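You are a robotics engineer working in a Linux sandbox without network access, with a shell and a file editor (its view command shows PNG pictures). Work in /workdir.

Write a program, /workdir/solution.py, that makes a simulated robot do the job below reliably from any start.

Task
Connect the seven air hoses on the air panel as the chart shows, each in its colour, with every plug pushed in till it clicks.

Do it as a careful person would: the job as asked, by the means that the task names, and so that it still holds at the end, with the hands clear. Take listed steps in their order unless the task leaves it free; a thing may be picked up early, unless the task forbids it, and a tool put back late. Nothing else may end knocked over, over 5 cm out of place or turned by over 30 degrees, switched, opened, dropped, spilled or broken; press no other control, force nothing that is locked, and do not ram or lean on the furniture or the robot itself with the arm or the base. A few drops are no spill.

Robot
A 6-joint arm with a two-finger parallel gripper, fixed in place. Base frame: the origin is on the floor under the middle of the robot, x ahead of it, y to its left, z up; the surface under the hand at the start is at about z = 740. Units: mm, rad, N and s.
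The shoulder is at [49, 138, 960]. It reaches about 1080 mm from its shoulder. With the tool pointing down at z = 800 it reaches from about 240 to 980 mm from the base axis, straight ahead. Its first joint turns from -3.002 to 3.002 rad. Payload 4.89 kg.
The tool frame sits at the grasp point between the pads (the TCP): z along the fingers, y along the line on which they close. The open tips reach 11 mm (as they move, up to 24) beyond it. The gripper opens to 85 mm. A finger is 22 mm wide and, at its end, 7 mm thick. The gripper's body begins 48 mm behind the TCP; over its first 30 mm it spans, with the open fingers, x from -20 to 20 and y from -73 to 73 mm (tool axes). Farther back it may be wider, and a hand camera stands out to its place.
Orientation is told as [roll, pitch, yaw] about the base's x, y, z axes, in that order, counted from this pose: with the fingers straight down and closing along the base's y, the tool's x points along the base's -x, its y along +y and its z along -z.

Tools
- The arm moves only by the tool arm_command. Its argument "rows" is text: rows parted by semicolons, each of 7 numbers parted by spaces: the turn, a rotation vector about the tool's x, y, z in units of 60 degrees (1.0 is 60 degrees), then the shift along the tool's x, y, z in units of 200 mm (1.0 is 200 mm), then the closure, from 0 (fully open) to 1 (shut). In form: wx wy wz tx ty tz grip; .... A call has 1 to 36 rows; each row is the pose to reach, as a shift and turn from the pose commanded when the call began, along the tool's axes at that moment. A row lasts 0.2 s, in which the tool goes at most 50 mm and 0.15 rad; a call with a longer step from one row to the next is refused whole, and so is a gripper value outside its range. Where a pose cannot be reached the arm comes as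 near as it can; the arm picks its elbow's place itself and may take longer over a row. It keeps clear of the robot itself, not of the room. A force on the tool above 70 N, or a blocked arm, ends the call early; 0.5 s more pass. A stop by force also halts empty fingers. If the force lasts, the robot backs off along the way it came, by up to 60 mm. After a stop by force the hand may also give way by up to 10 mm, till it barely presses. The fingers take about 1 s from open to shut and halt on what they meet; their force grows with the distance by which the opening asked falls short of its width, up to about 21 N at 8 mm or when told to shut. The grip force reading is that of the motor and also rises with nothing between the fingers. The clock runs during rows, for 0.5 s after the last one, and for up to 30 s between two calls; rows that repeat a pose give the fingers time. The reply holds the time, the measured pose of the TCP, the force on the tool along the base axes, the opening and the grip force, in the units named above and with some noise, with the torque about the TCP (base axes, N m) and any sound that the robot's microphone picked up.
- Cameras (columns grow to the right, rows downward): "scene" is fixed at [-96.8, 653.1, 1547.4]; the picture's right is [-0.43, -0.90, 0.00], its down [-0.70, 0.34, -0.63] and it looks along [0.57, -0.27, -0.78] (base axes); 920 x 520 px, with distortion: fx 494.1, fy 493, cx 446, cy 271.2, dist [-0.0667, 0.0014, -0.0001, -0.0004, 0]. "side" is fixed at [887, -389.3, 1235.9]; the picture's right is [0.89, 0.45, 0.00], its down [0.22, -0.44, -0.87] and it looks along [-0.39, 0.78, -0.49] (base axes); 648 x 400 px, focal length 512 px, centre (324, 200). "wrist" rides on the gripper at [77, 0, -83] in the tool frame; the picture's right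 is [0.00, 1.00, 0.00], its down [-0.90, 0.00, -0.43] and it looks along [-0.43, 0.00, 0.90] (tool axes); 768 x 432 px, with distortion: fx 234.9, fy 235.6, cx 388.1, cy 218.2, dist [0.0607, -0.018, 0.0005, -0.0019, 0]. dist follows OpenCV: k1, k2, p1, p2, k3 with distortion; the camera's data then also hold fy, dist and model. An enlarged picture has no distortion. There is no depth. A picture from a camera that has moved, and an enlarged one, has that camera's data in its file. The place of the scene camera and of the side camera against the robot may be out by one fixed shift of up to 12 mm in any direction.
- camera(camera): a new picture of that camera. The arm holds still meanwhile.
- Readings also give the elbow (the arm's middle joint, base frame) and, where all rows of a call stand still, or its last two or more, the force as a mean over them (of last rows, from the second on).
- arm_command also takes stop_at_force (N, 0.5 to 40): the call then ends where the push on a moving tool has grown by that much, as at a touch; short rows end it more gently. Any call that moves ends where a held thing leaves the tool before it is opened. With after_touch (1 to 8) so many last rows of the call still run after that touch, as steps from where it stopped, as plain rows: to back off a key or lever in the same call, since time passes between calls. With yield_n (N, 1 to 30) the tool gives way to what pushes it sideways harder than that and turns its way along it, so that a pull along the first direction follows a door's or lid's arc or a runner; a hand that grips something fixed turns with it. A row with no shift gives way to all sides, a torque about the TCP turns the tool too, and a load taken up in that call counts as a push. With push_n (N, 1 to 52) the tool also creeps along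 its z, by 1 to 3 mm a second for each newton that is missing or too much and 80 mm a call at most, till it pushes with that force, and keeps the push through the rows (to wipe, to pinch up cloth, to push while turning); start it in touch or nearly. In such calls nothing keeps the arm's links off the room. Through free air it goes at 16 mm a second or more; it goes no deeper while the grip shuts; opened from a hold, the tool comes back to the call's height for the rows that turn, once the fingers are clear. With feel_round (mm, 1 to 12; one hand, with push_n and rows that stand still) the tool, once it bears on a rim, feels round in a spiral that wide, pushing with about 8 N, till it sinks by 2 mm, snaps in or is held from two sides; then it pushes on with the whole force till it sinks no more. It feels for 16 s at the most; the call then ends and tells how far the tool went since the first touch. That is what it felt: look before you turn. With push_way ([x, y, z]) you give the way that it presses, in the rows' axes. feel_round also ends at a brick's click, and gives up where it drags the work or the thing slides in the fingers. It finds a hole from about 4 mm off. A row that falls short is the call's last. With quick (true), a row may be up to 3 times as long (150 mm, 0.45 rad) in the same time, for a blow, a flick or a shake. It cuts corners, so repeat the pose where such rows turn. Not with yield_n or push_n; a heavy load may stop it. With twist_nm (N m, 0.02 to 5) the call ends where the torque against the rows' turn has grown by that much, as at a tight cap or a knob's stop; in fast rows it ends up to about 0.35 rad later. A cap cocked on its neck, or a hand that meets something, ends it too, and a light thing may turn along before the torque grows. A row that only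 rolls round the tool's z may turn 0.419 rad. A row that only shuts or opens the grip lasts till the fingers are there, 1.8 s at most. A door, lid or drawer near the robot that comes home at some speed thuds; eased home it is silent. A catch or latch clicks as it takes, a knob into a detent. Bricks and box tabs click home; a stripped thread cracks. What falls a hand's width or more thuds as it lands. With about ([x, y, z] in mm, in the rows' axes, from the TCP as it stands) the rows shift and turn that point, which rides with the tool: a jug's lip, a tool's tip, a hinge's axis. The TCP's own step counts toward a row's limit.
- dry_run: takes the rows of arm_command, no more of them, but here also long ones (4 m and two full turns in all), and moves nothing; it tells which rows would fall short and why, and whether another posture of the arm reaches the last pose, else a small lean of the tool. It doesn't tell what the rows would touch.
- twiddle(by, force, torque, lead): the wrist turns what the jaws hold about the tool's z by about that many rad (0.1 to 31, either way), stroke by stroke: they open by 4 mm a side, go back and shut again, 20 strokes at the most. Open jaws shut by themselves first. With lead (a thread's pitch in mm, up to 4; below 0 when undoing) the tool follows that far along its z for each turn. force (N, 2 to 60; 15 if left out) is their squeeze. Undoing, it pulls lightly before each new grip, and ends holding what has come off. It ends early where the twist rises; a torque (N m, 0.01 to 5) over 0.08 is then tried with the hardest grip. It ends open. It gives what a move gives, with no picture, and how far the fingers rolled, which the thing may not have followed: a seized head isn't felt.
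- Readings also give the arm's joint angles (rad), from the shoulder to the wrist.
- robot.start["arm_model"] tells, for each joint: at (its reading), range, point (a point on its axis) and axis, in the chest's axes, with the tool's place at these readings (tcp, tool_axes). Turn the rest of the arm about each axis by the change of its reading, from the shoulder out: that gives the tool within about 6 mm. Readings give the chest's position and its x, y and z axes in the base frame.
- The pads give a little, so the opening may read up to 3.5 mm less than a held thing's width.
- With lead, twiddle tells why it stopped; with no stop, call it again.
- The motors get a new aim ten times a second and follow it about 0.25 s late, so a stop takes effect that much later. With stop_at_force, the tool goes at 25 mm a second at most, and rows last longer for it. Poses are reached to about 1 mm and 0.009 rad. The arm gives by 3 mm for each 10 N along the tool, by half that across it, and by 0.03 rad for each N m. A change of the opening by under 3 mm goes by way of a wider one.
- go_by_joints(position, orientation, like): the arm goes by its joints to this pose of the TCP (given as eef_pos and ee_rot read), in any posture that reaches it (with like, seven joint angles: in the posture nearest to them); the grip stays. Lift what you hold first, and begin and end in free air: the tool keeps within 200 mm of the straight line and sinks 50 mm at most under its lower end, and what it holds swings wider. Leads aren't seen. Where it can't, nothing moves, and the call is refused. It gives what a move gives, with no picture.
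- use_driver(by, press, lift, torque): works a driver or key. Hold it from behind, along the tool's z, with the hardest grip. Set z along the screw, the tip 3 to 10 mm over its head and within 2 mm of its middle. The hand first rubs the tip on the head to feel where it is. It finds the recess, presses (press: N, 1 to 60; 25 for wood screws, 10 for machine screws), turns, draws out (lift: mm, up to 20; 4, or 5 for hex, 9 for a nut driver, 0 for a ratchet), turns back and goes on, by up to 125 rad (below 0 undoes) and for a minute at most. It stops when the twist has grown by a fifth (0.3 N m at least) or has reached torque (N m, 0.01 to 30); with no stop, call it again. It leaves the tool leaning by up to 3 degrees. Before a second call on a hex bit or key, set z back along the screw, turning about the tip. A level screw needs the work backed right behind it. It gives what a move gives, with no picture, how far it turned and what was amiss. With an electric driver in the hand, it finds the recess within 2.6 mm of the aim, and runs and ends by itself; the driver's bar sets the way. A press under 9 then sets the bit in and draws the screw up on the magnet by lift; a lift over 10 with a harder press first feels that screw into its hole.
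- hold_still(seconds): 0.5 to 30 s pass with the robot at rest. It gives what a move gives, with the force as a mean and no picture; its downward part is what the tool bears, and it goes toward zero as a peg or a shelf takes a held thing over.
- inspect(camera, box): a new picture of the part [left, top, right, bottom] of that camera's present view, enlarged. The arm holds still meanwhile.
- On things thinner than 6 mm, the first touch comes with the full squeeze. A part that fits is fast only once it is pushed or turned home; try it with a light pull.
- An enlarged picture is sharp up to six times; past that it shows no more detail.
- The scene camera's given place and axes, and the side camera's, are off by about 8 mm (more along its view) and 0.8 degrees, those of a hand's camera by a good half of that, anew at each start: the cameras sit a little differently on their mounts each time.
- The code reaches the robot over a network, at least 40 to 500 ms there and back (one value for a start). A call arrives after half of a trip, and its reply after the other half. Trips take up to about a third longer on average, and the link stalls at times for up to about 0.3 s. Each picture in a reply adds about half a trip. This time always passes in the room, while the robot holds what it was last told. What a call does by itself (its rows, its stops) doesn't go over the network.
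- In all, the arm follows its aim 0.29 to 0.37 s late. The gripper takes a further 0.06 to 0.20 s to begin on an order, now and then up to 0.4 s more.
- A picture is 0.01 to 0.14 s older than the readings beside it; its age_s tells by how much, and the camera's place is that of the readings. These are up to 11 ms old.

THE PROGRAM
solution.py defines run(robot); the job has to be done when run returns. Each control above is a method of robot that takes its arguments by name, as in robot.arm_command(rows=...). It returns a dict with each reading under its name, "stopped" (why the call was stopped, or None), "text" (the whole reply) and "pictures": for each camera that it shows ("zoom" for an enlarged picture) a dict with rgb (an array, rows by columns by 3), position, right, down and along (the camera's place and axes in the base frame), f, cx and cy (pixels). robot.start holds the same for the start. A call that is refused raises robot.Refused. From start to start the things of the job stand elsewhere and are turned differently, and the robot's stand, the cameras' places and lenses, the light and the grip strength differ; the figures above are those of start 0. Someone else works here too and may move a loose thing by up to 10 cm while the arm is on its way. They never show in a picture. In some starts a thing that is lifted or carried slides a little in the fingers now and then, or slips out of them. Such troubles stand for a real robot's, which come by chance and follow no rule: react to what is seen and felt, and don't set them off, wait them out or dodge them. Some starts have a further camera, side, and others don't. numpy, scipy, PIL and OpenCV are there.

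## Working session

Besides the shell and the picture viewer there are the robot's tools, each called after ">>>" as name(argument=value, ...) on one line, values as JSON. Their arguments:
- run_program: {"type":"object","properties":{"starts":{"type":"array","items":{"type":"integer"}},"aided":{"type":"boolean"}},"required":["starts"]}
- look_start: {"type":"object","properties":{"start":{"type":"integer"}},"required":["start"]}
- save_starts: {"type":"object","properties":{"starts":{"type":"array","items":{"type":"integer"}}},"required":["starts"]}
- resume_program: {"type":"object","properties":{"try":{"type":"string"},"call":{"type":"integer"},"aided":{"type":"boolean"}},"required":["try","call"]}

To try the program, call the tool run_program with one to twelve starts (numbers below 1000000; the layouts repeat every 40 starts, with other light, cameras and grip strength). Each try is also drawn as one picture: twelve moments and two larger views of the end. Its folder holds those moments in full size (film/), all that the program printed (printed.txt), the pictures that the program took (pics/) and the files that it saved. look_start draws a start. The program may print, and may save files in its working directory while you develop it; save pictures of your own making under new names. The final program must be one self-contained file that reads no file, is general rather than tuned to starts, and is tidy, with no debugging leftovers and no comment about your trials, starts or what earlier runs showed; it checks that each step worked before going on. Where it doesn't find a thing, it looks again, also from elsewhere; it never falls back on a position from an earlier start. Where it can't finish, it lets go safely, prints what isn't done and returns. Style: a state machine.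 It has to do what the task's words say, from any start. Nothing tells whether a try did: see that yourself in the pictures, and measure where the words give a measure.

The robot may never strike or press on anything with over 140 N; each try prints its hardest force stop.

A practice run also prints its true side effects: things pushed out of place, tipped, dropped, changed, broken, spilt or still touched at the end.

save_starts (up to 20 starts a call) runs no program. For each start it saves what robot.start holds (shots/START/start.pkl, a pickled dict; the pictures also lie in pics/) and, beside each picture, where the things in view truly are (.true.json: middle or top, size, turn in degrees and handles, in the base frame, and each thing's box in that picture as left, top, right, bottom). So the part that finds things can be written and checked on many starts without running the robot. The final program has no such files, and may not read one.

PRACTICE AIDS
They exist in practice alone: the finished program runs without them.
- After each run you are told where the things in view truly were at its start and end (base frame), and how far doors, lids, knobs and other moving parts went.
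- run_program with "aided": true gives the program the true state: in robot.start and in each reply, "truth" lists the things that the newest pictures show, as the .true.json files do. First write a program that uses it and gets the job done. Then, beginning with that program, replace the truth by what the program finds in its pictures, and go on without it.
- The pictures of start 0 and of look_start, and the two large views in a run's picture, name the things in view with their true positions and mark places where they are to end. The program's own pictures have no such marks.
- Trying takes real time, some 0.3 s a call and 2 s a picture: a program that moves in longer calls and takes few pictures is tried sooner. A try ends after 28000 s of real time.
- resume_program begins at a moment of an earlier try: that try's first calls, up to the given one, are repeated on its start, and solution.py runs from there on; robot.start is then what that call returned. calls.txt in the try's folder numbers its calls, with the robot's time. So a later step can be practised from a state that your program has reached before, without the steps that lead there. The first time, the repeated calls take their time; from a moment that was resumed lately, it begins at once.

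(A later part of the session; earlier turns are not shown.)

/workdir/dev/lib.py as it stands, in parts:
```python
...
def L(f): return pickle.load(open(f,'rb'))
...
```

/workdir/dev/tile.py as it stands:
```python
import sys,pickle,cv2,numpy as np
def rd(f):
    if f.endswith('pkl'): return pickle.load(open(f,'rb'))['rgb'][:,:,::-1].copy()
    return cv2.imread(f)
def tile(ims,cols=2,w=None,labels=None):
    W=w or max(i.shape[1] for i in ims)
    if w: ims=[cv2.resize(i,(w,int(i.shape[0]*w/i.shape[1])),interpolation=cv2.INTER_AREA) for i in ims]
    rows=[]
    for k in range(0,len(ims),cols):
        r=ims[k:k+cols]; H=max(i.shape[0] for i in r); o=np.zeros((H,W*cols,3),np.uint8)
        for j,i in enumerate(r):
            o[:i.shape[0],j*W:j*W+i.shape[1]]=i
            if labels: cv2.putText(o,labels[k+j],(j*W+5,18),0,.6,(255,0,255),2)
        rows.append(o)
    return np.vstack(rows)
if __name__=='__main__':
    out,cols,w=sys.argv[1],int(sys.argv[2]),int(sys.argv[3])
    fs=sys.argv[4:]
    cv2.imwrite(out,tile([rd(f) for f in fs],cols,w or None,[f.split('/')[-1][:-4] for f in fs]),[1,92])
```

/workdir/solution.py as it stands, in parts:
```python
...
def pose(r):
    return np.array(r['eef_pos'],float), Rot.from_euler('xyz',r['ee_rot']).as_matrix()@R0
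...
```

View /workdir/view/a.jpg

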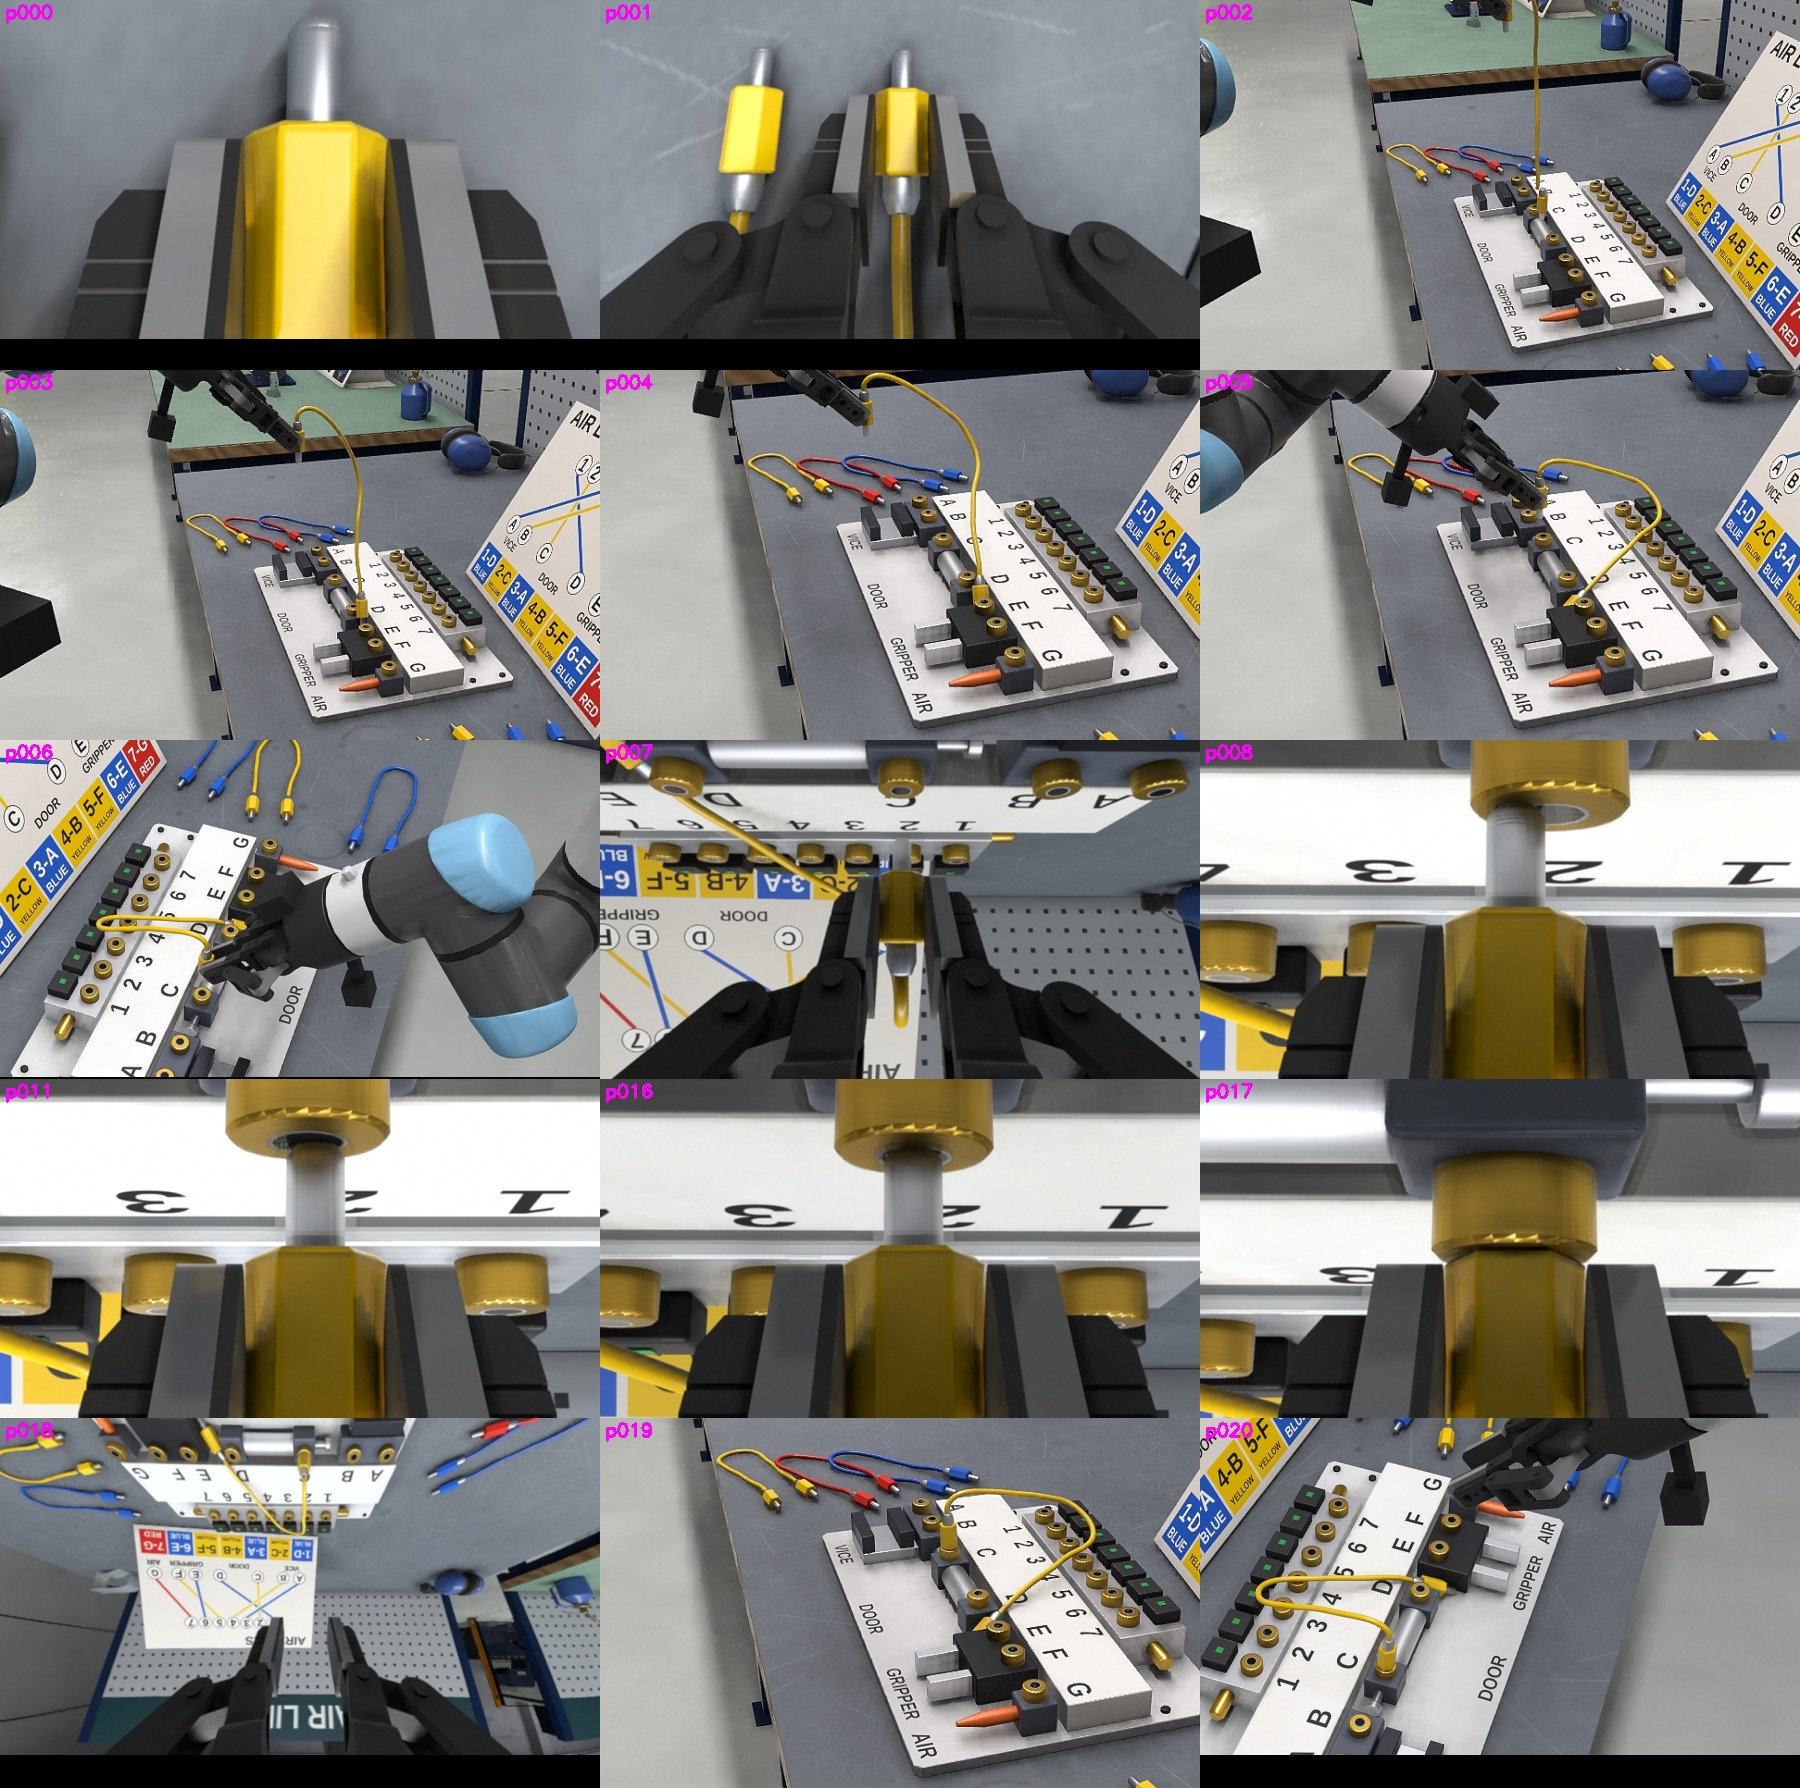

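```bash
mkdir -p /workdir/src; cd /workdir
cat > src/a_geom.py <<'E'
"""Connects the seven air hoses of the air panel as its chart shows.

Lengths are in mm, angles in rad, forces in N. The panel's frame has its origin on the bench
under socket 4, u along the numbered row (1 to 7), v toward the chart and z up.
"""
import itertools
from dataclasses import dataclass, field

import cv2
import numpy as np
from scipy.optimize import least_squares
from scipy.spatial import cKDTree
from scipy.spatial.transform import Rotation

# ------------------------------------------------------------------ the things of the job

BENCH_Z = 740.0
NUMBERS, LETTERS = "1234567", "ABCDEFG"
COLOURS = ("blue", "yellow", "red")
SOCKETS = {name: np.array([34.0 * (i - 3), 0.0, 48.5]) for i, name in enumerate(NUMBERS)}
SOCKETS.update({name: np.array([u, -106.0, 44.5])
                for name, u in zip(LETTERS, (-168.0, -126.0, -62.0, 30.0, 86.0, 124.0, 176.0))})
BORE_RADIUS, RING_RADIUS = 4.8, 9.5
PLATE_TOP = 10.0
# Solid parts of the panel: u from, u to, v from, v to, height, brightness seen from above.
PANEL_PARTS = (
    (-200, 200, -200, 48, PLATE_TOP, 0.8), (-192, 192, -85, -18, 35, 1.0),
    (-148, 148, 0, 18, 32, 0.7), (-123, 123, -15, 42, 39, 0.8), (-116, 116, 17, 42, 52, 0.15),
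    (-184, -110, -122, -90, 36, 0.25), (-178, -116, -180, -122, 36, 0.45),
    (-96, 44, -120, -92, 36, 0.55), (-76, -48, -120, -92, 36, 0.25), (16, 44, -120, -92, 36, 0.25),
    (71, 139, -140, -90, 36, 0.15), (80, 130, -178, -140, 30, 0.8),
    (163, 189, -119, -93, 36, 0.25), (169, 183, -168, -119, 30, 0.55))

UP = np.array([0.0, 0.0, 1.0])
TOOL_DOWN = np.diag([-1.0, 1.0, -1.0])


# ------------------------------------------------------------------ geometry

def unit(v):
    v = np.asarray(v, float)
    return v / np.maximum(np.linalg.norm(v, axis=-1, keepdims=True), 1e-12)


def turn(axis, angle):
    return Rotation.from_rotvec(np.asarray(axis, float) * angle).as_matrix()


def heading(angle):
    return np.array([np.cos(angle), np.sin(angle), 0.0])


def azimuth(v):
    return float(np.arctan2(v[1], v[0]))


def wrap(angle):
    return (angle + np.pi) % (2 * np.pi) - np.pi


def angle_between(a, b):
    return float(np.arccos(np.clip(unit(a) @ unit(b), -1, 1)))


def axes_from(z, x):
    """Right-handed axes with this z, and x as near to the given one as can be."""
    z = unit(z)
    x = unit(x - z * (x @ z))
    return np.array([x, np.cross(z, x), z]).T


@dataclass
class Pose:
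    p: np.ndarray
    R: np.ndarray

    def apply(self, points):
        return np.asarray(points, float) @ self.R.T + self.p

    def local(self, points):
        return (np.asarray(points, float) - self.p) @ self.R

    def shifted(self, by):
        return Pose(self.p + by, self.R)

    @property
    def yaw(self):
        return azimuth(self.R[:, 0])


def upright(x, y, z, yaw):
    return Pose(np.array([x, y, z], float), turn(UP, yaw))


# ------------------------------------------------------------------ pictures

class View:
    """A picture with its camera; `mount` corrects the camera's place and axes."""

    def __init__(self, picture, mount=None, gains=None):
        self.rgb = np.ascontiguousarray(picture["rgb"][..., :3])
        self.given = Pose(np.array(picture["position"], float),
                          axes_from(np.array(picture["along"], float), np.array(picture["right"], float)))
        self.focal = np.array([picture["f"], picture.get("fy", picture["f"])], float)
        self.centre = np.array([picture["cx"], picture["cy"]], float)
        self.dist = np.array(picture.get("dist", np.zeros(5)), float)
        self.size = np.array(self.rgb.shape[1::-1])
        self.gains = np.ones(3, np.float32) if gains is None else gains
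        self.cache = {}
        self.remount(np.zeros(6) if mount is None else mount)

    def remount(self, mount):
        self.pose = Pose(self.given.apply(mount[:3]), self.given.R @ turn(mount[3:6], 1.0))

    def project(self, points):
        """Pixels of the points; those behind or far beside the camera land outside the picture."""
        d = self.pose.local(points)
        depth = np.maximum(d[..., 2], 1e-3)
        x, y = d[..., 0] / depth, d[..., 1] / depth
        r2 = x * x + y * y
        if self.dist.any():
            k1, k2, p1, p2, _ = self.dist
            r = np.minimum(r2, 3.6)
            gain = 1 + k1 * r + k2 * r * r
            x, y = (x * gain + (2 * p1 * x * y + p2 * (r + 2 * x * x)) * (r2 < 3.6),
                    y * gain + (2 * p2 * x * y + p1 * (r + 2 * y * y)) * (r2 < 3.6))
        return np.clip(np.stack([x, y], -1) * self.focal + self.centre, -3e4, 3e4)

    def rays(self, pixels):
        q = (np.asarray(pixels, float).reshape(-1, 2) - self.centre) / self.focal
        if self.dist.any():
            q = cv2.undistortPoints(q[:, None], np.eye(3), self.dist)[:, 0]
        return unit(np.c_[q, np.ones(len(q))]) @ self.pose.R.T

    def inside(self, pixels, margin=0):
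        return np.all((pixels >= margin) & (pixels <= self.size - 1 - margin), axis=-1)

    def pixels_per_mm(self, point):
        return self.focal[0] / max(self.pose.local(point)[2], 1.0)

    def sample(self, image, points):
        return read_pixels(image, self.project(points))

    def balanced(self):
        if "balanced" not in self.cache:
            self.cache["balanced"] = self.rgb.astype(np.float32) * self.gains
        return self.cache["balanced"]


def read_pixels(image, pixels):
    """The image's values at fractional pixels of any array shape; zero outside."""
    flat = np.asarray(pixels, np.float32).reshape(-1, 2)
    padded = np.zeros((-(-max(len(flat), 1) // 1024) * 1024, 2), np.float32)
    padded[:len(flat)] = flat
    values = cv2.remap(image, padded.reshape(-1, 1024, 2), None, cv2.INTER_LINEAR)
    return values.reshape(len(padded), -1)[:len(flat)].reshape(np.shape(pixels)[:-1] + image.shape[2:])


def grid(xs, ys, z):
    gx, gy = np.meshgrid(xs, ys)
    return np.stack([gx, gy, np.full(gx.shape, float(z))], -1)


def brassiness(rgb):
    r, g, b = np.moveaxis(rgb, -1, 0)
    return (np.minimum(r, 1.25 * g) - b) / (np.maximum(r, b) + 25)

E
cat > src/b_panel.py <<'E'

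# ------------------------------------------------------------------ finding the panel

def panel_pattern(cell, yaw):
    """The panel seen from above: its brightness, its brass, and where the pattern counts."""
    span = np.arange(-250, 250 + cell / 2, cell)
    u, v, _ = np.moveaxis(grid(span, span, 0) @ turn(UP, yaw) + [0, -75, 0], -1, 0)
    light = np.full(u.shape, 0.45, np.float32)
    for u0, u1, v0, v1, _, shade in PANEL_PARTS:
        light[(u > u0) & (u < u1) & (v > v0) & (v < v1)] = shade
    brass = np.zeros(u.shape, np.float32)
    for s in SOCKETS.values():
        brass += np.exp(-((u - s[0]) ** 2 + (v - s[1]) ** 2) / 130)
    area = (np.abs(u) < 205) & (v > -185) & (v < 55)
    return light, brass, area.astype(np.float32)


def correlation(image, pattern, area):
    pattern = (pattern - np.average(pattern, weights=area)) * area
    total = cv2.matchTemplate(image, area, cv2.TM_CCORR)
    spread = cv2.matchTemplate(image * image, area, cv2.TM_CCORR) - total ** 2 / area.sum()
    return (cv2.matchTemplate(image, pattern, cv2.TM_CCORR)
            / np.sqrt((np.maximum(spread, 0) + 1e-4 * area.sum()) * (pattern ** 2).sum()))


def match_panel(view, middle, reach, yaws, cell):
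    """The best place for the panel within `reach` of `middle`, and how well it matches (0 to 1)."""
    span = np.arange(-reach - 250, reach + 250 + cell / 2, cell / 2)
    top = view.sample(view.balanced(), grid(middle[0] + span, middle[1] + span, BENCH_Z + 42))
    brass = np.clip(brassiness(top) - cv2.blur(brassiness(top), (int(40 / cell) * 2 + 1,) * 2), 0, None)
    light, brass = (cv2.GaussianBlur(image.astype(np.float32), (0, 0), 1.5)[::2, ::2].copy()
                    for image in (top.mean(-1) / 255, brass))
    best = (-1.0, None)
    for yaw in yaws:
        want_light, want_brass, area = panel_pattern(cell, yaw)
        score = (correlation(light, want_light, area) + correlation(brass, want_brass, area)) / 2
        row, col = np.unravel_index(score.argmax(), score.shape)
        if score[row, col] > best[0]:
            found = upright(middle[0] - reach + col * cell, middle[1] - reach + row * cell, BENCH_Z, yaw)
            best = (float(score[row, col]), Pose(found.apply([0, 75, 0]), found.R))
    return best


def find_panel(view):
    """Searches all the bench within the arm's reach."""
    _, rough = match_panel(view, np.zeros(2), 1000, np.radians(np.arange(0, 360, 5)), 10)
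    return refind_panel(view, rough, 30, 6)


def refind_panel(view, panel, reach, degrees):
    yaws = panel.yaw + np.radians(np.arange(-degrees, degrees + 0.1, 0.75))
    return match_panel(view, panel.apply([0, -75, 0]), reach, yaws, 2.5)


def measure_socket(view, near, reach):
    """The pixel of the middle of a socket's bore, or None where it isn't seen cleanly."""
    scale = view.pixels_per_mm(near)
    if not view.inside(view.project(near), (RING_RADIUS + 2) * scale):
        return None
    if "brass" not in view.cache:
        view.cache["brass"] = brassiness(view.balanced()).astype(np.float32)
    brass = view.cache["brass"]
    angles = np.linspace(0, 2 * np.pi, 36, endpoint=False)
    ring = np.c_[np.cos(angles), np.sin(angles), 0 * angles]
    span = np.arange(-reach, reach + 0.1, 0.6)
    spots = (near + grid(span, span, 0)).reshape(-1, 1, 3)
    rise = (view.sample(brass, spots + ring[::2] * (BORE_RADIUS + 1.6))
            - view.sample(brass, spots + ring[::2] * (BORE_RADIUS - 1.6)))
    middle = spots[(rise.mean(1) - 0.7 * rise.std(1)).argmax(), 0]
    radii = np.linspace(BORE_RADIUS - 2, BORE_RADIUS + 2, 33)
    for _ in range(3):
        profile = view.sample(brass, middle + ring[:, None] * radii[:, None])
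        slope = np.clip(np.diff(profile, axis=1), 0, None) ** 2
        edge = (slope * (radii[1:] + radii[:-1]) / 2).sum(1) / (slope.sum(1) + 1e-12)
        terms = np.c_[ring[:, :2], np.ones(len(ring))]
        fit = np.linalg.lstsq(terms, edge, rcond=None)[0]
        middle = middle + [fit[0], fit[1], 0]
    contrast = profile[:, -4:].mean(1) - profile[:, :4].mean(1)
    clean = (np.std(terms @ fit - edge) < 0.2 and abs(fit[2] - BORE_RADIUS) < 0.6
             and contrast.min() > 0.08)
    return view.project(middle) if clean else None


def fit_panel(sightings, panel, mount):
    """The panel's pose and the hand camera's mounting error that explain the sockets seen.

    `sightings` lists (view, socket name, pixel). Also returns each sighting's error in mm.
    """
    views = list({id(view): view for view, _, _ in sightings}.values())
    groups = [[i for i, s in enumerate(sightings) if s[0] is view] for view in views]
    sockets = np.array([SOCKETS[name] for _, name, _ in sightings])
    pixels = np.array([pixel for _, _, pixel in sightings])
    scale = np.array([view.pixels_per_mm(panel.apply(SOCKETS[name])) for view, name, _ in sightings])

    def errors(x):
        places, error = upright(*x[:4]).apply(sockets), np.zeros_like(pixels)
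        for view, members in zip(views, groups):
            view.remount(x[4:])
            error[members] = (view.project(places[members]) - pixels[members]) / scale[members, None]
        return error

    def misfit(x):
        return np.r_[errors(x).ravel(), x[4:7] / 60, x[7:] * 10, (x[2] - BENCH_Z) / 100]

    x = least_squares(misfit, np.r_[panel.p, panel.yaw, mount], loss="soft_l1", f_scale=0.2,
                      x_scale=[1, 1, 1, 0.005, 1, 1, 1, 0.005, 0.005, 0.005]).x
    return upright(*x[:4]), x[4:], np.linalg.norm(errors(x), axis=1)

E
cat > dev/mod.py <<'E'
import glob,types,sys
def source(): return ''.join(open(f).read() for f in sorted(glob.glob('/workdir/src/*.py')))
def load():
    open('/workdir/dev/_sol.py','w').write(source())
    import importlib; sys.path.insert(0,'/workdir/dev')
    return importlib.import_module('_sol')
E
cat > dev/t_panel.py <<'E'
from lib import *
import mod,time; S=mod.load()
out={}
for i in range(40):
    s=L(f'shots/{i}/start.pkl'); line=f'{i}'
    for c in ('scene','side','wrist'):
        t=time.time(); v=S.View(s['pictures'][c]); sc,p=S.find_panel(v); out[i,c]=(sc,p.p,p.yaw)
        line+=f' | {sc:.2f} {p.p[0]:.0f} {p.p[1]:.0f} {np.degrees(S.wrap(p.yaw)):.1f}'
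    print(line,'%.1f'%(time.time()-t))
pickle.dump(out,open('dev/panels.pkl','wb'))
E
python3 dev/t_panel.py
```

```text
0 | 0.76 559 412 -46.5 | 0.73 551 418 -45.0 | 0.62 556 423 -45.0 0.5
1 | 0.74 699 337 -45.8 | 0.60 696 361 -45.0 | 0.60 699 342 -45.8 0.5
2 | 0.76 621 408 -45.0 | 0.61 612 416 -44.3 | 0.54 604 407 -45.8 0.4
3 | 0.70 684 452 -45.8 | 0.58 658 443 -45.0 | 0.68 656 442 -45.8 0.5
4 | 0.72 711 353 -45.0 | 0.63 691 366 -45.0 | 0.74 695 351 -44.3 0.4
5 | 0.72 786 426 -45.0 | 0.62 778 428 -45.0 | 0.69 756 415 -45.8 0.4
6 | 0.71 739 512 -45.8 | 0.66 723 548 -45.0 | 0.67 736 516 -45.0 0.5
7 | 0.76 642 381 -44.3 | 0.67 659 380 -45.8 | 0.72 656 381 -45.0 0.4
8 | 0.74 626 438 -45.0 | 0.68 639 422 -45.8 | 0.73 621 413 -45.0 0.4
9 | 0.75 698 283 -45.0 | 0.62 703 268 -45.0 | 0.69 705 276 -44.3 0.4
10 | 0.74 782 364 -44.3 | 0.59 773 378 -45.0 | 0.61 770 346 -44.3 0.4
11 | 0.70 737 386 -44.3 | 0.56 731 382 -45.8 | 0.72 728 381 -45.0 0.5
12 | 0.74 646 391 -45.0 | 0.73 666 372 -45.8 | 0.47 661 382 -45.8 0.5
13 | 0.69 620 486 -44.3 | 0.62 626 492 -45.8 | 0.70 622 484 -44.3 0.5
14 | 0.71 661 463 -45.0 | 0.63 676 455 -45.8 | 0.70 663 458 -45.0 0.5
15 | 0.74 728 311 -45.0 | 0.55 713 348 -45.0 | 0.42 733 308 -45.0 0.4
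16 | 0.75 594 367 -45.8 | 0.59 585 396 -44.3 | 0.72 594 375 -45.8 0.5
17 | 0.75 738 458 -45.0 | 0.58 740 491 -44.3 | 0.75 724 444 -46.5 0.5
18 | 0.73 718 501 -45.0 | 0.53 718 506 -45.0 | 0.62 696 478 -45.0 0.4
19 | 0.75 775 441 -44.3 | 0.53 819 400 -45.8 | 0.54 761 412 -45.8 0.5
20 | 0.66 696 356 -45.0 | 0.65 701 335 -45.8 | 0.70 698 338 -45.0 0.5
21 | 0.75 732 382 -43.5 | 0.58 717 409 -44.3 | 0.68 744 382 -45.8 0.5
22 | 0.76 747 446 -44.3 | 0.69 753 451 -45.0 | 0.63 729 447 -45.8 0.5
23 | 0.73 701 566 -45.0 | 0.65 706 542 -45.8 | 0.69 693 556 -45.0 0.5
24 | 0.76 795 456 -44.3 | 0.58 834 455 -45.8 | 0.67 824 442 -45.8 0.5
25 | 0.64 648 406 -45.0 | 0.65 683 373 -45.0 | 0.64 663 378 -45.0 0.5
26 | 0.72 648 396 -45.0 | 0.58 686 380 -45.8 | 0.67 651 367 -45.8 0.5
27 | 0.55 681 390 -45.8 | 0.62 632 434 -44.3 | 0.58 632 414 -44.3 0.5
28 | 0.70 653 383 -45.0 | 0.70 671 372 -45.8 | 0.73 661 381 -45.0 0.5
29 | 0.73 712 584 -44.3 | 0.58 698 568 -45.0 | 0.51 703 553 -45.0 0.5
30 | 0.74 718 493 -45.0 | 0.49 746 480 -45.8 | 0.39 696 471 -45.0 0.5
31 | 0.75 666 458 -45.0 | 0.65 663 453 -45.0 | 0.58 656 448 -45.0 0.5
32 | 0.70 802 339 -44.3 | 0.62 811 386 -45.0 | 0.59 808 376 -45.0 0.5
33 | 0.75 742 384 -44.3 | 0.64 718 406 -45.0 | 0.61 728 378 -45.0 0.4
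34 | 0.73 601 473 -45.0 | 0.67 596 443 -45.0 | 0.68 589 447 -45.8 0.4
35 | 0.74 813 358 -45.0 | 0.60 787 411 -44.3 | 0.59 800 376 -44.3 0.5
36 | 0.74 731 323 -45.0 | 0.68 725 319 -44.3 | 0.46 731 310 -45.8 0.5
37 | 0.74 673 328 -45.0 | 0.65 683 318 -45.0 | 0.66 664 310 -45.8 0.5
38 | 0.71 623 388 -45.0 | 0.70 586 391 -45.0 | 0.74 583 381 -45.0 0.4
39 | 0.75 628 486 -45.0 | 0.65 639 492 -45.8 | 0.72 623 493 -45.0 0.5
```

```bash
cd /workdir
cat > src/c_arm.py <<'E'

# ------------------------------------------------------------------ the arm

FULL_GAP = 85.0
FINGER_TIP, FINGER_HALF_WIDTH = 24.0, 11.0


class Kinematics:
    """Joint angles and link places of the arm, elbow up, from the robot's own model."""

    def __init__(self, start):
        model = start["arm_model"]
        point, self.limits = np.array(model["point"]), np.array(model["range"])[[1, 3, 4, 6]]
        radial, across = heading(model["at"][0]), np.array(model["axis"][1])
        self.base = np.array(start["chest position"]) + point[0]

        def in_plane(v):
            return float(np.hypot(v @ radial, v[2]))

        self.upper, self.fore = in_plane(point[3] - point[1]), in_plane(point[4] - point[3])
        self.offset = float((point[5] - point[0]) @ across)
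        last, tcp = point[6] - point[5], np.array(model["tcp"]) - point[5]
        tool_z = np.array(model["axis"][6])
        self.link = float(np.linalg.norm(last - tool_z * (last @ tool_z)))
        self.tool = float(tcp @ tool_z)

    def wrist(self, p, z):
        """The wrist's middle, the arm plane's radial and normal, and the wrist link's direction."""
        middle = p - z * self.tool
        out = middle - self.base
        radial = heading(azimuth(out) - np.arcsin(min(1.0, self.offset / np.hypot(*out[:2]))))
        across = np.array([-radial[1], radial[0], 0.0])
        return middle, radial, across, unit(np.cross(z, across))

    def roll(self, pose):
        """The last joint's angle."""
        link = self.wrist(pose.p, pose.R[:, 2])[3]
        return float(np.arctan2(link @ pose.R[:, 1], -link @ pose.R[:, 0]))

    def rolled(self, p, z, roll):
        """The pose at p with this tool z and this angle of the last joint."""
        return Pose(p, axes_from(z, -self.wrist(p, z)[3]) @ turn(UP, roll))

    def links(self, pose, spare=12.0):
        """Spheres (x, y, z, radius) round the wrist and forearm, or None if out of reach."""
        middle, radial, across, link = self.wrist(pose.p, pose.R[:, 2])
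        second = middle - link * self.link
        first = second - across * self.offset
        out, rise = (first - self.base) @ radial, first[2] - self.base[2]
        span = np.hypot(out, rise)
        if not 190 < span < self.upper + self.fore - spare or out < 100 or abs(pose.R[:, 2] @ across) > 0.92:
            return None
        bend = np.arccos((span ** 2 - self.upper ** 2 - self.fore ** 2) / (2 * self.upper * self.fore))
        lift = np.arctan2(out, rise) - np.arctan2(self.fore * np.sin(bend), self.upper + self.fore * np.cos(bend))
        pitch = lift + bend - np.arctan2(-link[2], link @ radial)
        angles = np.array([lift, bend, wrap(pitch - 1.8) + 1.8, self.roll(pose)])
        if np.any(angles < self.limits[:, 0] + 0.05) or np.any(angles > self.limits[:, 1] - 0.05):
            return None
        elbow = self.base + self.upper * (radial * np.sin(lift) + UP * np.cos(lift))
        places = [middle, middle - pose.R[:, 2] * 25, second, second - link * 20, (first + second) / 2, first,
                  0.75 * first + 0.25 * elbow, (first + elbow) / 2]
        return np.c_[places, [48, 48, 48, 48, 45, 56, 45, 45]]


def hand_spheres(gap):
    """Spheres (x, y, z, radius) in the tool frame that cover the hand; fingertips first."""
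    half, drop = gap / 2, 13 * (gap / FULL_GAP) ** 3
    spheres = [(x, side * (half + 3.5), 20.5 - drop, 3.5) for side in (-1, 1) for x in (-8, -3, 3, 8)]
    for side in (-1, 1):
        spheres += [(x, side * (half + 6.5), z - drop, 6.5) for x in (-5, 5) for z in (11, 3, -5, -13)]
        for k in (0, 1 / 3, 2 / 3, 1):
            for x in (-9, 9):
                spheres.append((x, side * ((half + 7) * (1 - k) + 13 * k), -24 - drop * (1 - k) - 50 * k, 9))
                spheres.append((x, side * ((half + 27) * (1 - k) + (54 + half / 5) * k), -26 - 42 * k, 9))
        spheres += [(0, side * 12, -67, 19), (0, side * 28, -85, 19), (-43, side * 7, -96, 17),
                    (-43, side * 7, -110, 17)]
    spheres += [(*heading(a)[:2] * 24, -116, 16) for a in np.arange(0, 6.2, np.pi / 4)]
    spheres += [(0, 0, z, 41) for z in (-140, -165, -190, -215)]
    return np.array(spheres + [(54, 0, -114, 11), (81, 0, -101, 20)], float)


class Arm:
    """Moves the tool along paths of poses and takes pictures."""

    def __init__(self, robot):
        self.robot, self.kinematics = robot, Kinematics(robot.start)
        self.heard = []
        self.take(robot.start)
        self.aim, self.closure = self.pose, 1 - min(1.0, self.gap / FULL_GAP)
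        self.first_views = {name: View(picture) for name, picture in robot.start["pictures"].items()}
        lens = self.first_views["wrist"].given
        self.lens = Pose(self.pose.local(lens.p), self.pose.R.T @ lens.R)
        self.mount, self.gains = np.zeros(6), None

    def take(self, reply):
        self.reply = reply
        self.pose = Pose(np.array(reply["eef_pos"], float),
                         Rotation.from_euler("xyz", reply["ee_rot"]).as_matrix() @ TOOL_DOWN)
        self.gap = float(reply["finger_gap"])
        self.force = np.array(reply.get("mean force", reply["wrist_force"]), float)
        self.heard += [line for line in reply["text"].splitlines() if line.startswith("heard")]

    def send(self, poses, gap=None, **options):
        """One call with a row for each pose. True unless something stopped it."""
        if gap is not None:
            self.closure = 1 - gap / FULL_GAP
        rows = [[*Rotation.from_matrix(self.aim.R.T @ pose.R).as_rotvec() / (np.pi / 3),
                 *self.aim.local(pose.p) / 200, self.closure] for pose in poses]
        self.take(self.robot.arm_command(rows="; ".join(" ".join(f"{v:.5f}" for v in row) for row in rows),
                                         **options))
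        stopped = bool(self.reply["stopped"])
        give = 4 + 0.5 * np.linalg.norm(self.force)
        self.aim = self.pose if stopped or np.linalg.norm(self.pose.p - poses[-1].p) > give else poses[-1]
        return not stopped

    def between(self, a, b, share):
        """A pose on the way from a to b that keeps the last joint inside its range."""
        za, zb = a.R[:, 2], b.R[:, 2]
        z = turn(unit(np.cross(za, zb)), angle_between(za, zb) * share) @ za
        roll = self.kinematics.roll(a) * (1 - share) + self.kinematics.roll(b) * share
        return self.kinematics.rolled(a.p + (b.p - a.p) * share, z, roll)

    def trace(self, poses, step, swing):
        """The path through the poses, cut into pieces of at most `step` mm and `swing` rad."""
        path = [poses[0]]
        for a, b in zip(poses, poses[1:]):
            count = max(1, int(np.ceil(max(np.linalg.norm(b.p - a.p) / step, turn_between(a, b) / swing,
                                           abs(self.kinematics.roll(b) - self.kinematics.roll(a)) / swing))))
            path += [self.between(a, b, k / count) for k in range(1, count + 1)]
        return path

    def move(self, *poses, speed=220.0, gap=None, rest=0, **options):
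        """Goes through the poses, easing in and out. True unless something stopped it."""
        step, swing = speed * 0.2, min(0.135, 0.03 + speed / 1500)
        path = self.trace([self.aim, *poses], step / 6, swing / 6)
        done = np.cumsum([0] + [max(np.linalg.norm(b.p - a.p) / step, turn_between(a, b) / swing)
                                for a, b in zip(path, path[1:])])
        ramp = 2 if speed > 60 else 0
        count = max(1, int(np.ceil(done[-1] + min(ramp, done[-1]))))
        pace = np.minimum(np.minimum(np.arange(1, count + 1), np.arange(count, 0, -1)) / (ramp + 1), 1)
        rows = []
        for at in np.interp(np.cumsum(pace) / pace.sum() * done[-1], done, np.arange(len(path)))[:-1]:
            k = min(int(at), len(path) - 2)
            rows.append(self.between(path[k], path[k + 1], at - k))
        rows += [poses[-1]] * (1 + rest)
        return all(self.send(rows[k:k + 36], gap, **options) for k in range(0, len(rows), 36))

    def grip(self, gap):
        self.send([self.aim] * 2, gap)

    def camera_view(self, pose):
        """What the hand camera would cover with the tool at this pose (no pixels)."""
        view = View.__new__(View)
        view.__dict__.update(self.first_views["wrist"].__dict__,
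                             given=Pose(pose.apply(self.lens.p), pose.R @ self.lens.R), cache={})
        view.remount(self.mount)
        return view

    def looking_at(self, target, distance, bearing, zenith, raised=0.2):
        """The tool pose that puts the camera `distance` from the target, toward `bearing` and
        `zenith` off the vertical, with the target `raised` rad above the picture's middle."""
        side = np.cross(UP, heading(bearing))
        lens = axes_from(turn(side, zenith + raised) @ -UP, -side)
        place = target + turn(side, zenith) @ UP * distance
        R = lens @ self.lens.R.T
        return Pose(place - R @ self.lens.p, R)

    def picture(self, points=None, margin=0.0):
        """A hand camera picture, enlarged on the points if there are any."""
        if points is None:
            return View(self.robot.camera(camera="wrist")["pictures"]["wrist"], self.mount, self.gains)
        view, points = self.camera_view(self.pose), np.reshape(points, (-1, 3))
        pixels, pad = view.project(points), margin * view.pixels_per_mm(points.mean(0))
        low, high = np.clip(pixels.min(0) - pad, 0, view.size), np.clip(pixels.max(0) + pad, 0, view.size)
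        half = view.size / 2 * np.clip(((high - low) / view.size).max(), 1 / 6, 0.9)
        middle = np.clip((low + high) / 2, half, view.size - half)
        box = [int(round(v)) for v in (*(middle - half), *(middle + half))]
        return View(self.robot.inspect(camera="wrist", box=box)["pictures"]["zoom"], self.mount, self.gains)


def turn_between(a, b):
    return float(np.arccos(np.clip(((a.R * b.R).sum() - 1) / 2, -1, 1)))

E
cat > dev/hook.py <<'E'

# ---- dev only
import pickle as _pk, time as _t
class _Rec:
    def __init__(s,robot): s._r=robot; s.start=robot.start; s.Refused=robot.Refused; s.n=0; s.f=open('replies.pkl','wb'); _pk.dump(('start',{},s._slim(robot.start)),s.f); s.t0=_t.time()
    def _slim(s,r):
        r=dict(r)
        if r.get('pictures'): r['pictures']={k:{**p,'rgb':cv2.imencode('.png',p['rgb'],[cv2.IMWRITE_PNG_COMPRESSION,1])[1]} for k,p in r['pictures'].items()}
        return r
    def __getattr__(s,name):
        def call(**kw):
            r=getattr(s._r,name)(**kw); s.n+=1; _pk.dump((name,kw,s._slim(r)),s.f); s.f.flush(); return r
        return call
E
cat > dev/build.py <<'E'
import sys; sys.path.insert(0,'/workdir/dev'); import mod
s=mod.source()
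for f in sys.argv[1:]: s+=open(f).read()
open('/workdir/solution.py','w').write(s)
compile(s,'solution.py','exec')
E
cat >> dev/lib.py <<'E'
def replies(run):
    f=open(f'/workdir/runs/{run}/replies.pkl','rb'); out=[]
    while True:
        try: n,kw,r=pickle.load(f)
        except Exception: return out
        for p in (r.get('pictures') or {}).values(): p['rgb']=cv2.imdecode(p['rgb'],1)
        out.append((n,kw,r))
def pics(run): return [(i,list(r['pictures'].values())[0]) for i,(n,kw,r) in enumerate(replies(run)) if n in('inspect','camera')]
E
cat > dev/x_cal.py <<'E'
def run(robot):
    robot=_Rec(robot); arm=Arm(robot); K=arm.kinematics
    sc,panel=find_panel(arm.first_views['scene'])
    allp=panel.apply(np.array(list(SOCKETS.values())))
    def go(t,d,b,z,**k):
        pose=arm.looking_at(panel.apply(t),d,panel.yaw+np.radians(b),np.radians(z),**k)
        if K.links(pose) is None: print('unreachable',t,d,b,z); return False
        arm.move(pose,gap=85); print(np.round(panel.local(arm.pose.p)),np.round(arm.pose.p-pose.p,1),round(K.roll(arm.pose),3),arm.reply['joint angles'][-1],'t %.0f'%(_t.time()-robot.t0)); return True
    go([0,-70,42],340,-90,15); v=arm.picture(); sc,panel=refind_panel(v,panel,60,6)
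    allp=panel.apply(np.array(list(SOCKETS.values())))
    arm.picture(allp,20)
    for a in [([0,-70,42],300,-90,45),([-30,-60,42],260,-170,40),([-70,-60,42],170,-130,15),([70,-60,42],170,-70,25),([30,-60,42],260,-30,35)]:
        if go(*a): arm.picture(allp,20)
    if go([350,-90,7],330,-130,20): arm.picture(panel.apply([[200,-300,0],[520,-300,0],[200,150,0],[520,150,0]]))
    if go([110,170,140],480,-90,45): arm.picture(); arm.picture(panel.apply([[-200,60,0],[420,60,0],[-200,300,300],[420,300,300]]))
    if go([-350,-70,7],330,-90,10): arm.picture(panel.apply([[-200,-300,0],[-520,-300,0],[-200,180,0],[-520,180,0]]))
    print(list(arm.reply))
E
python3 dev/build.py dev/hook.py dev/x_cal.py
```

```text
(no output)
```

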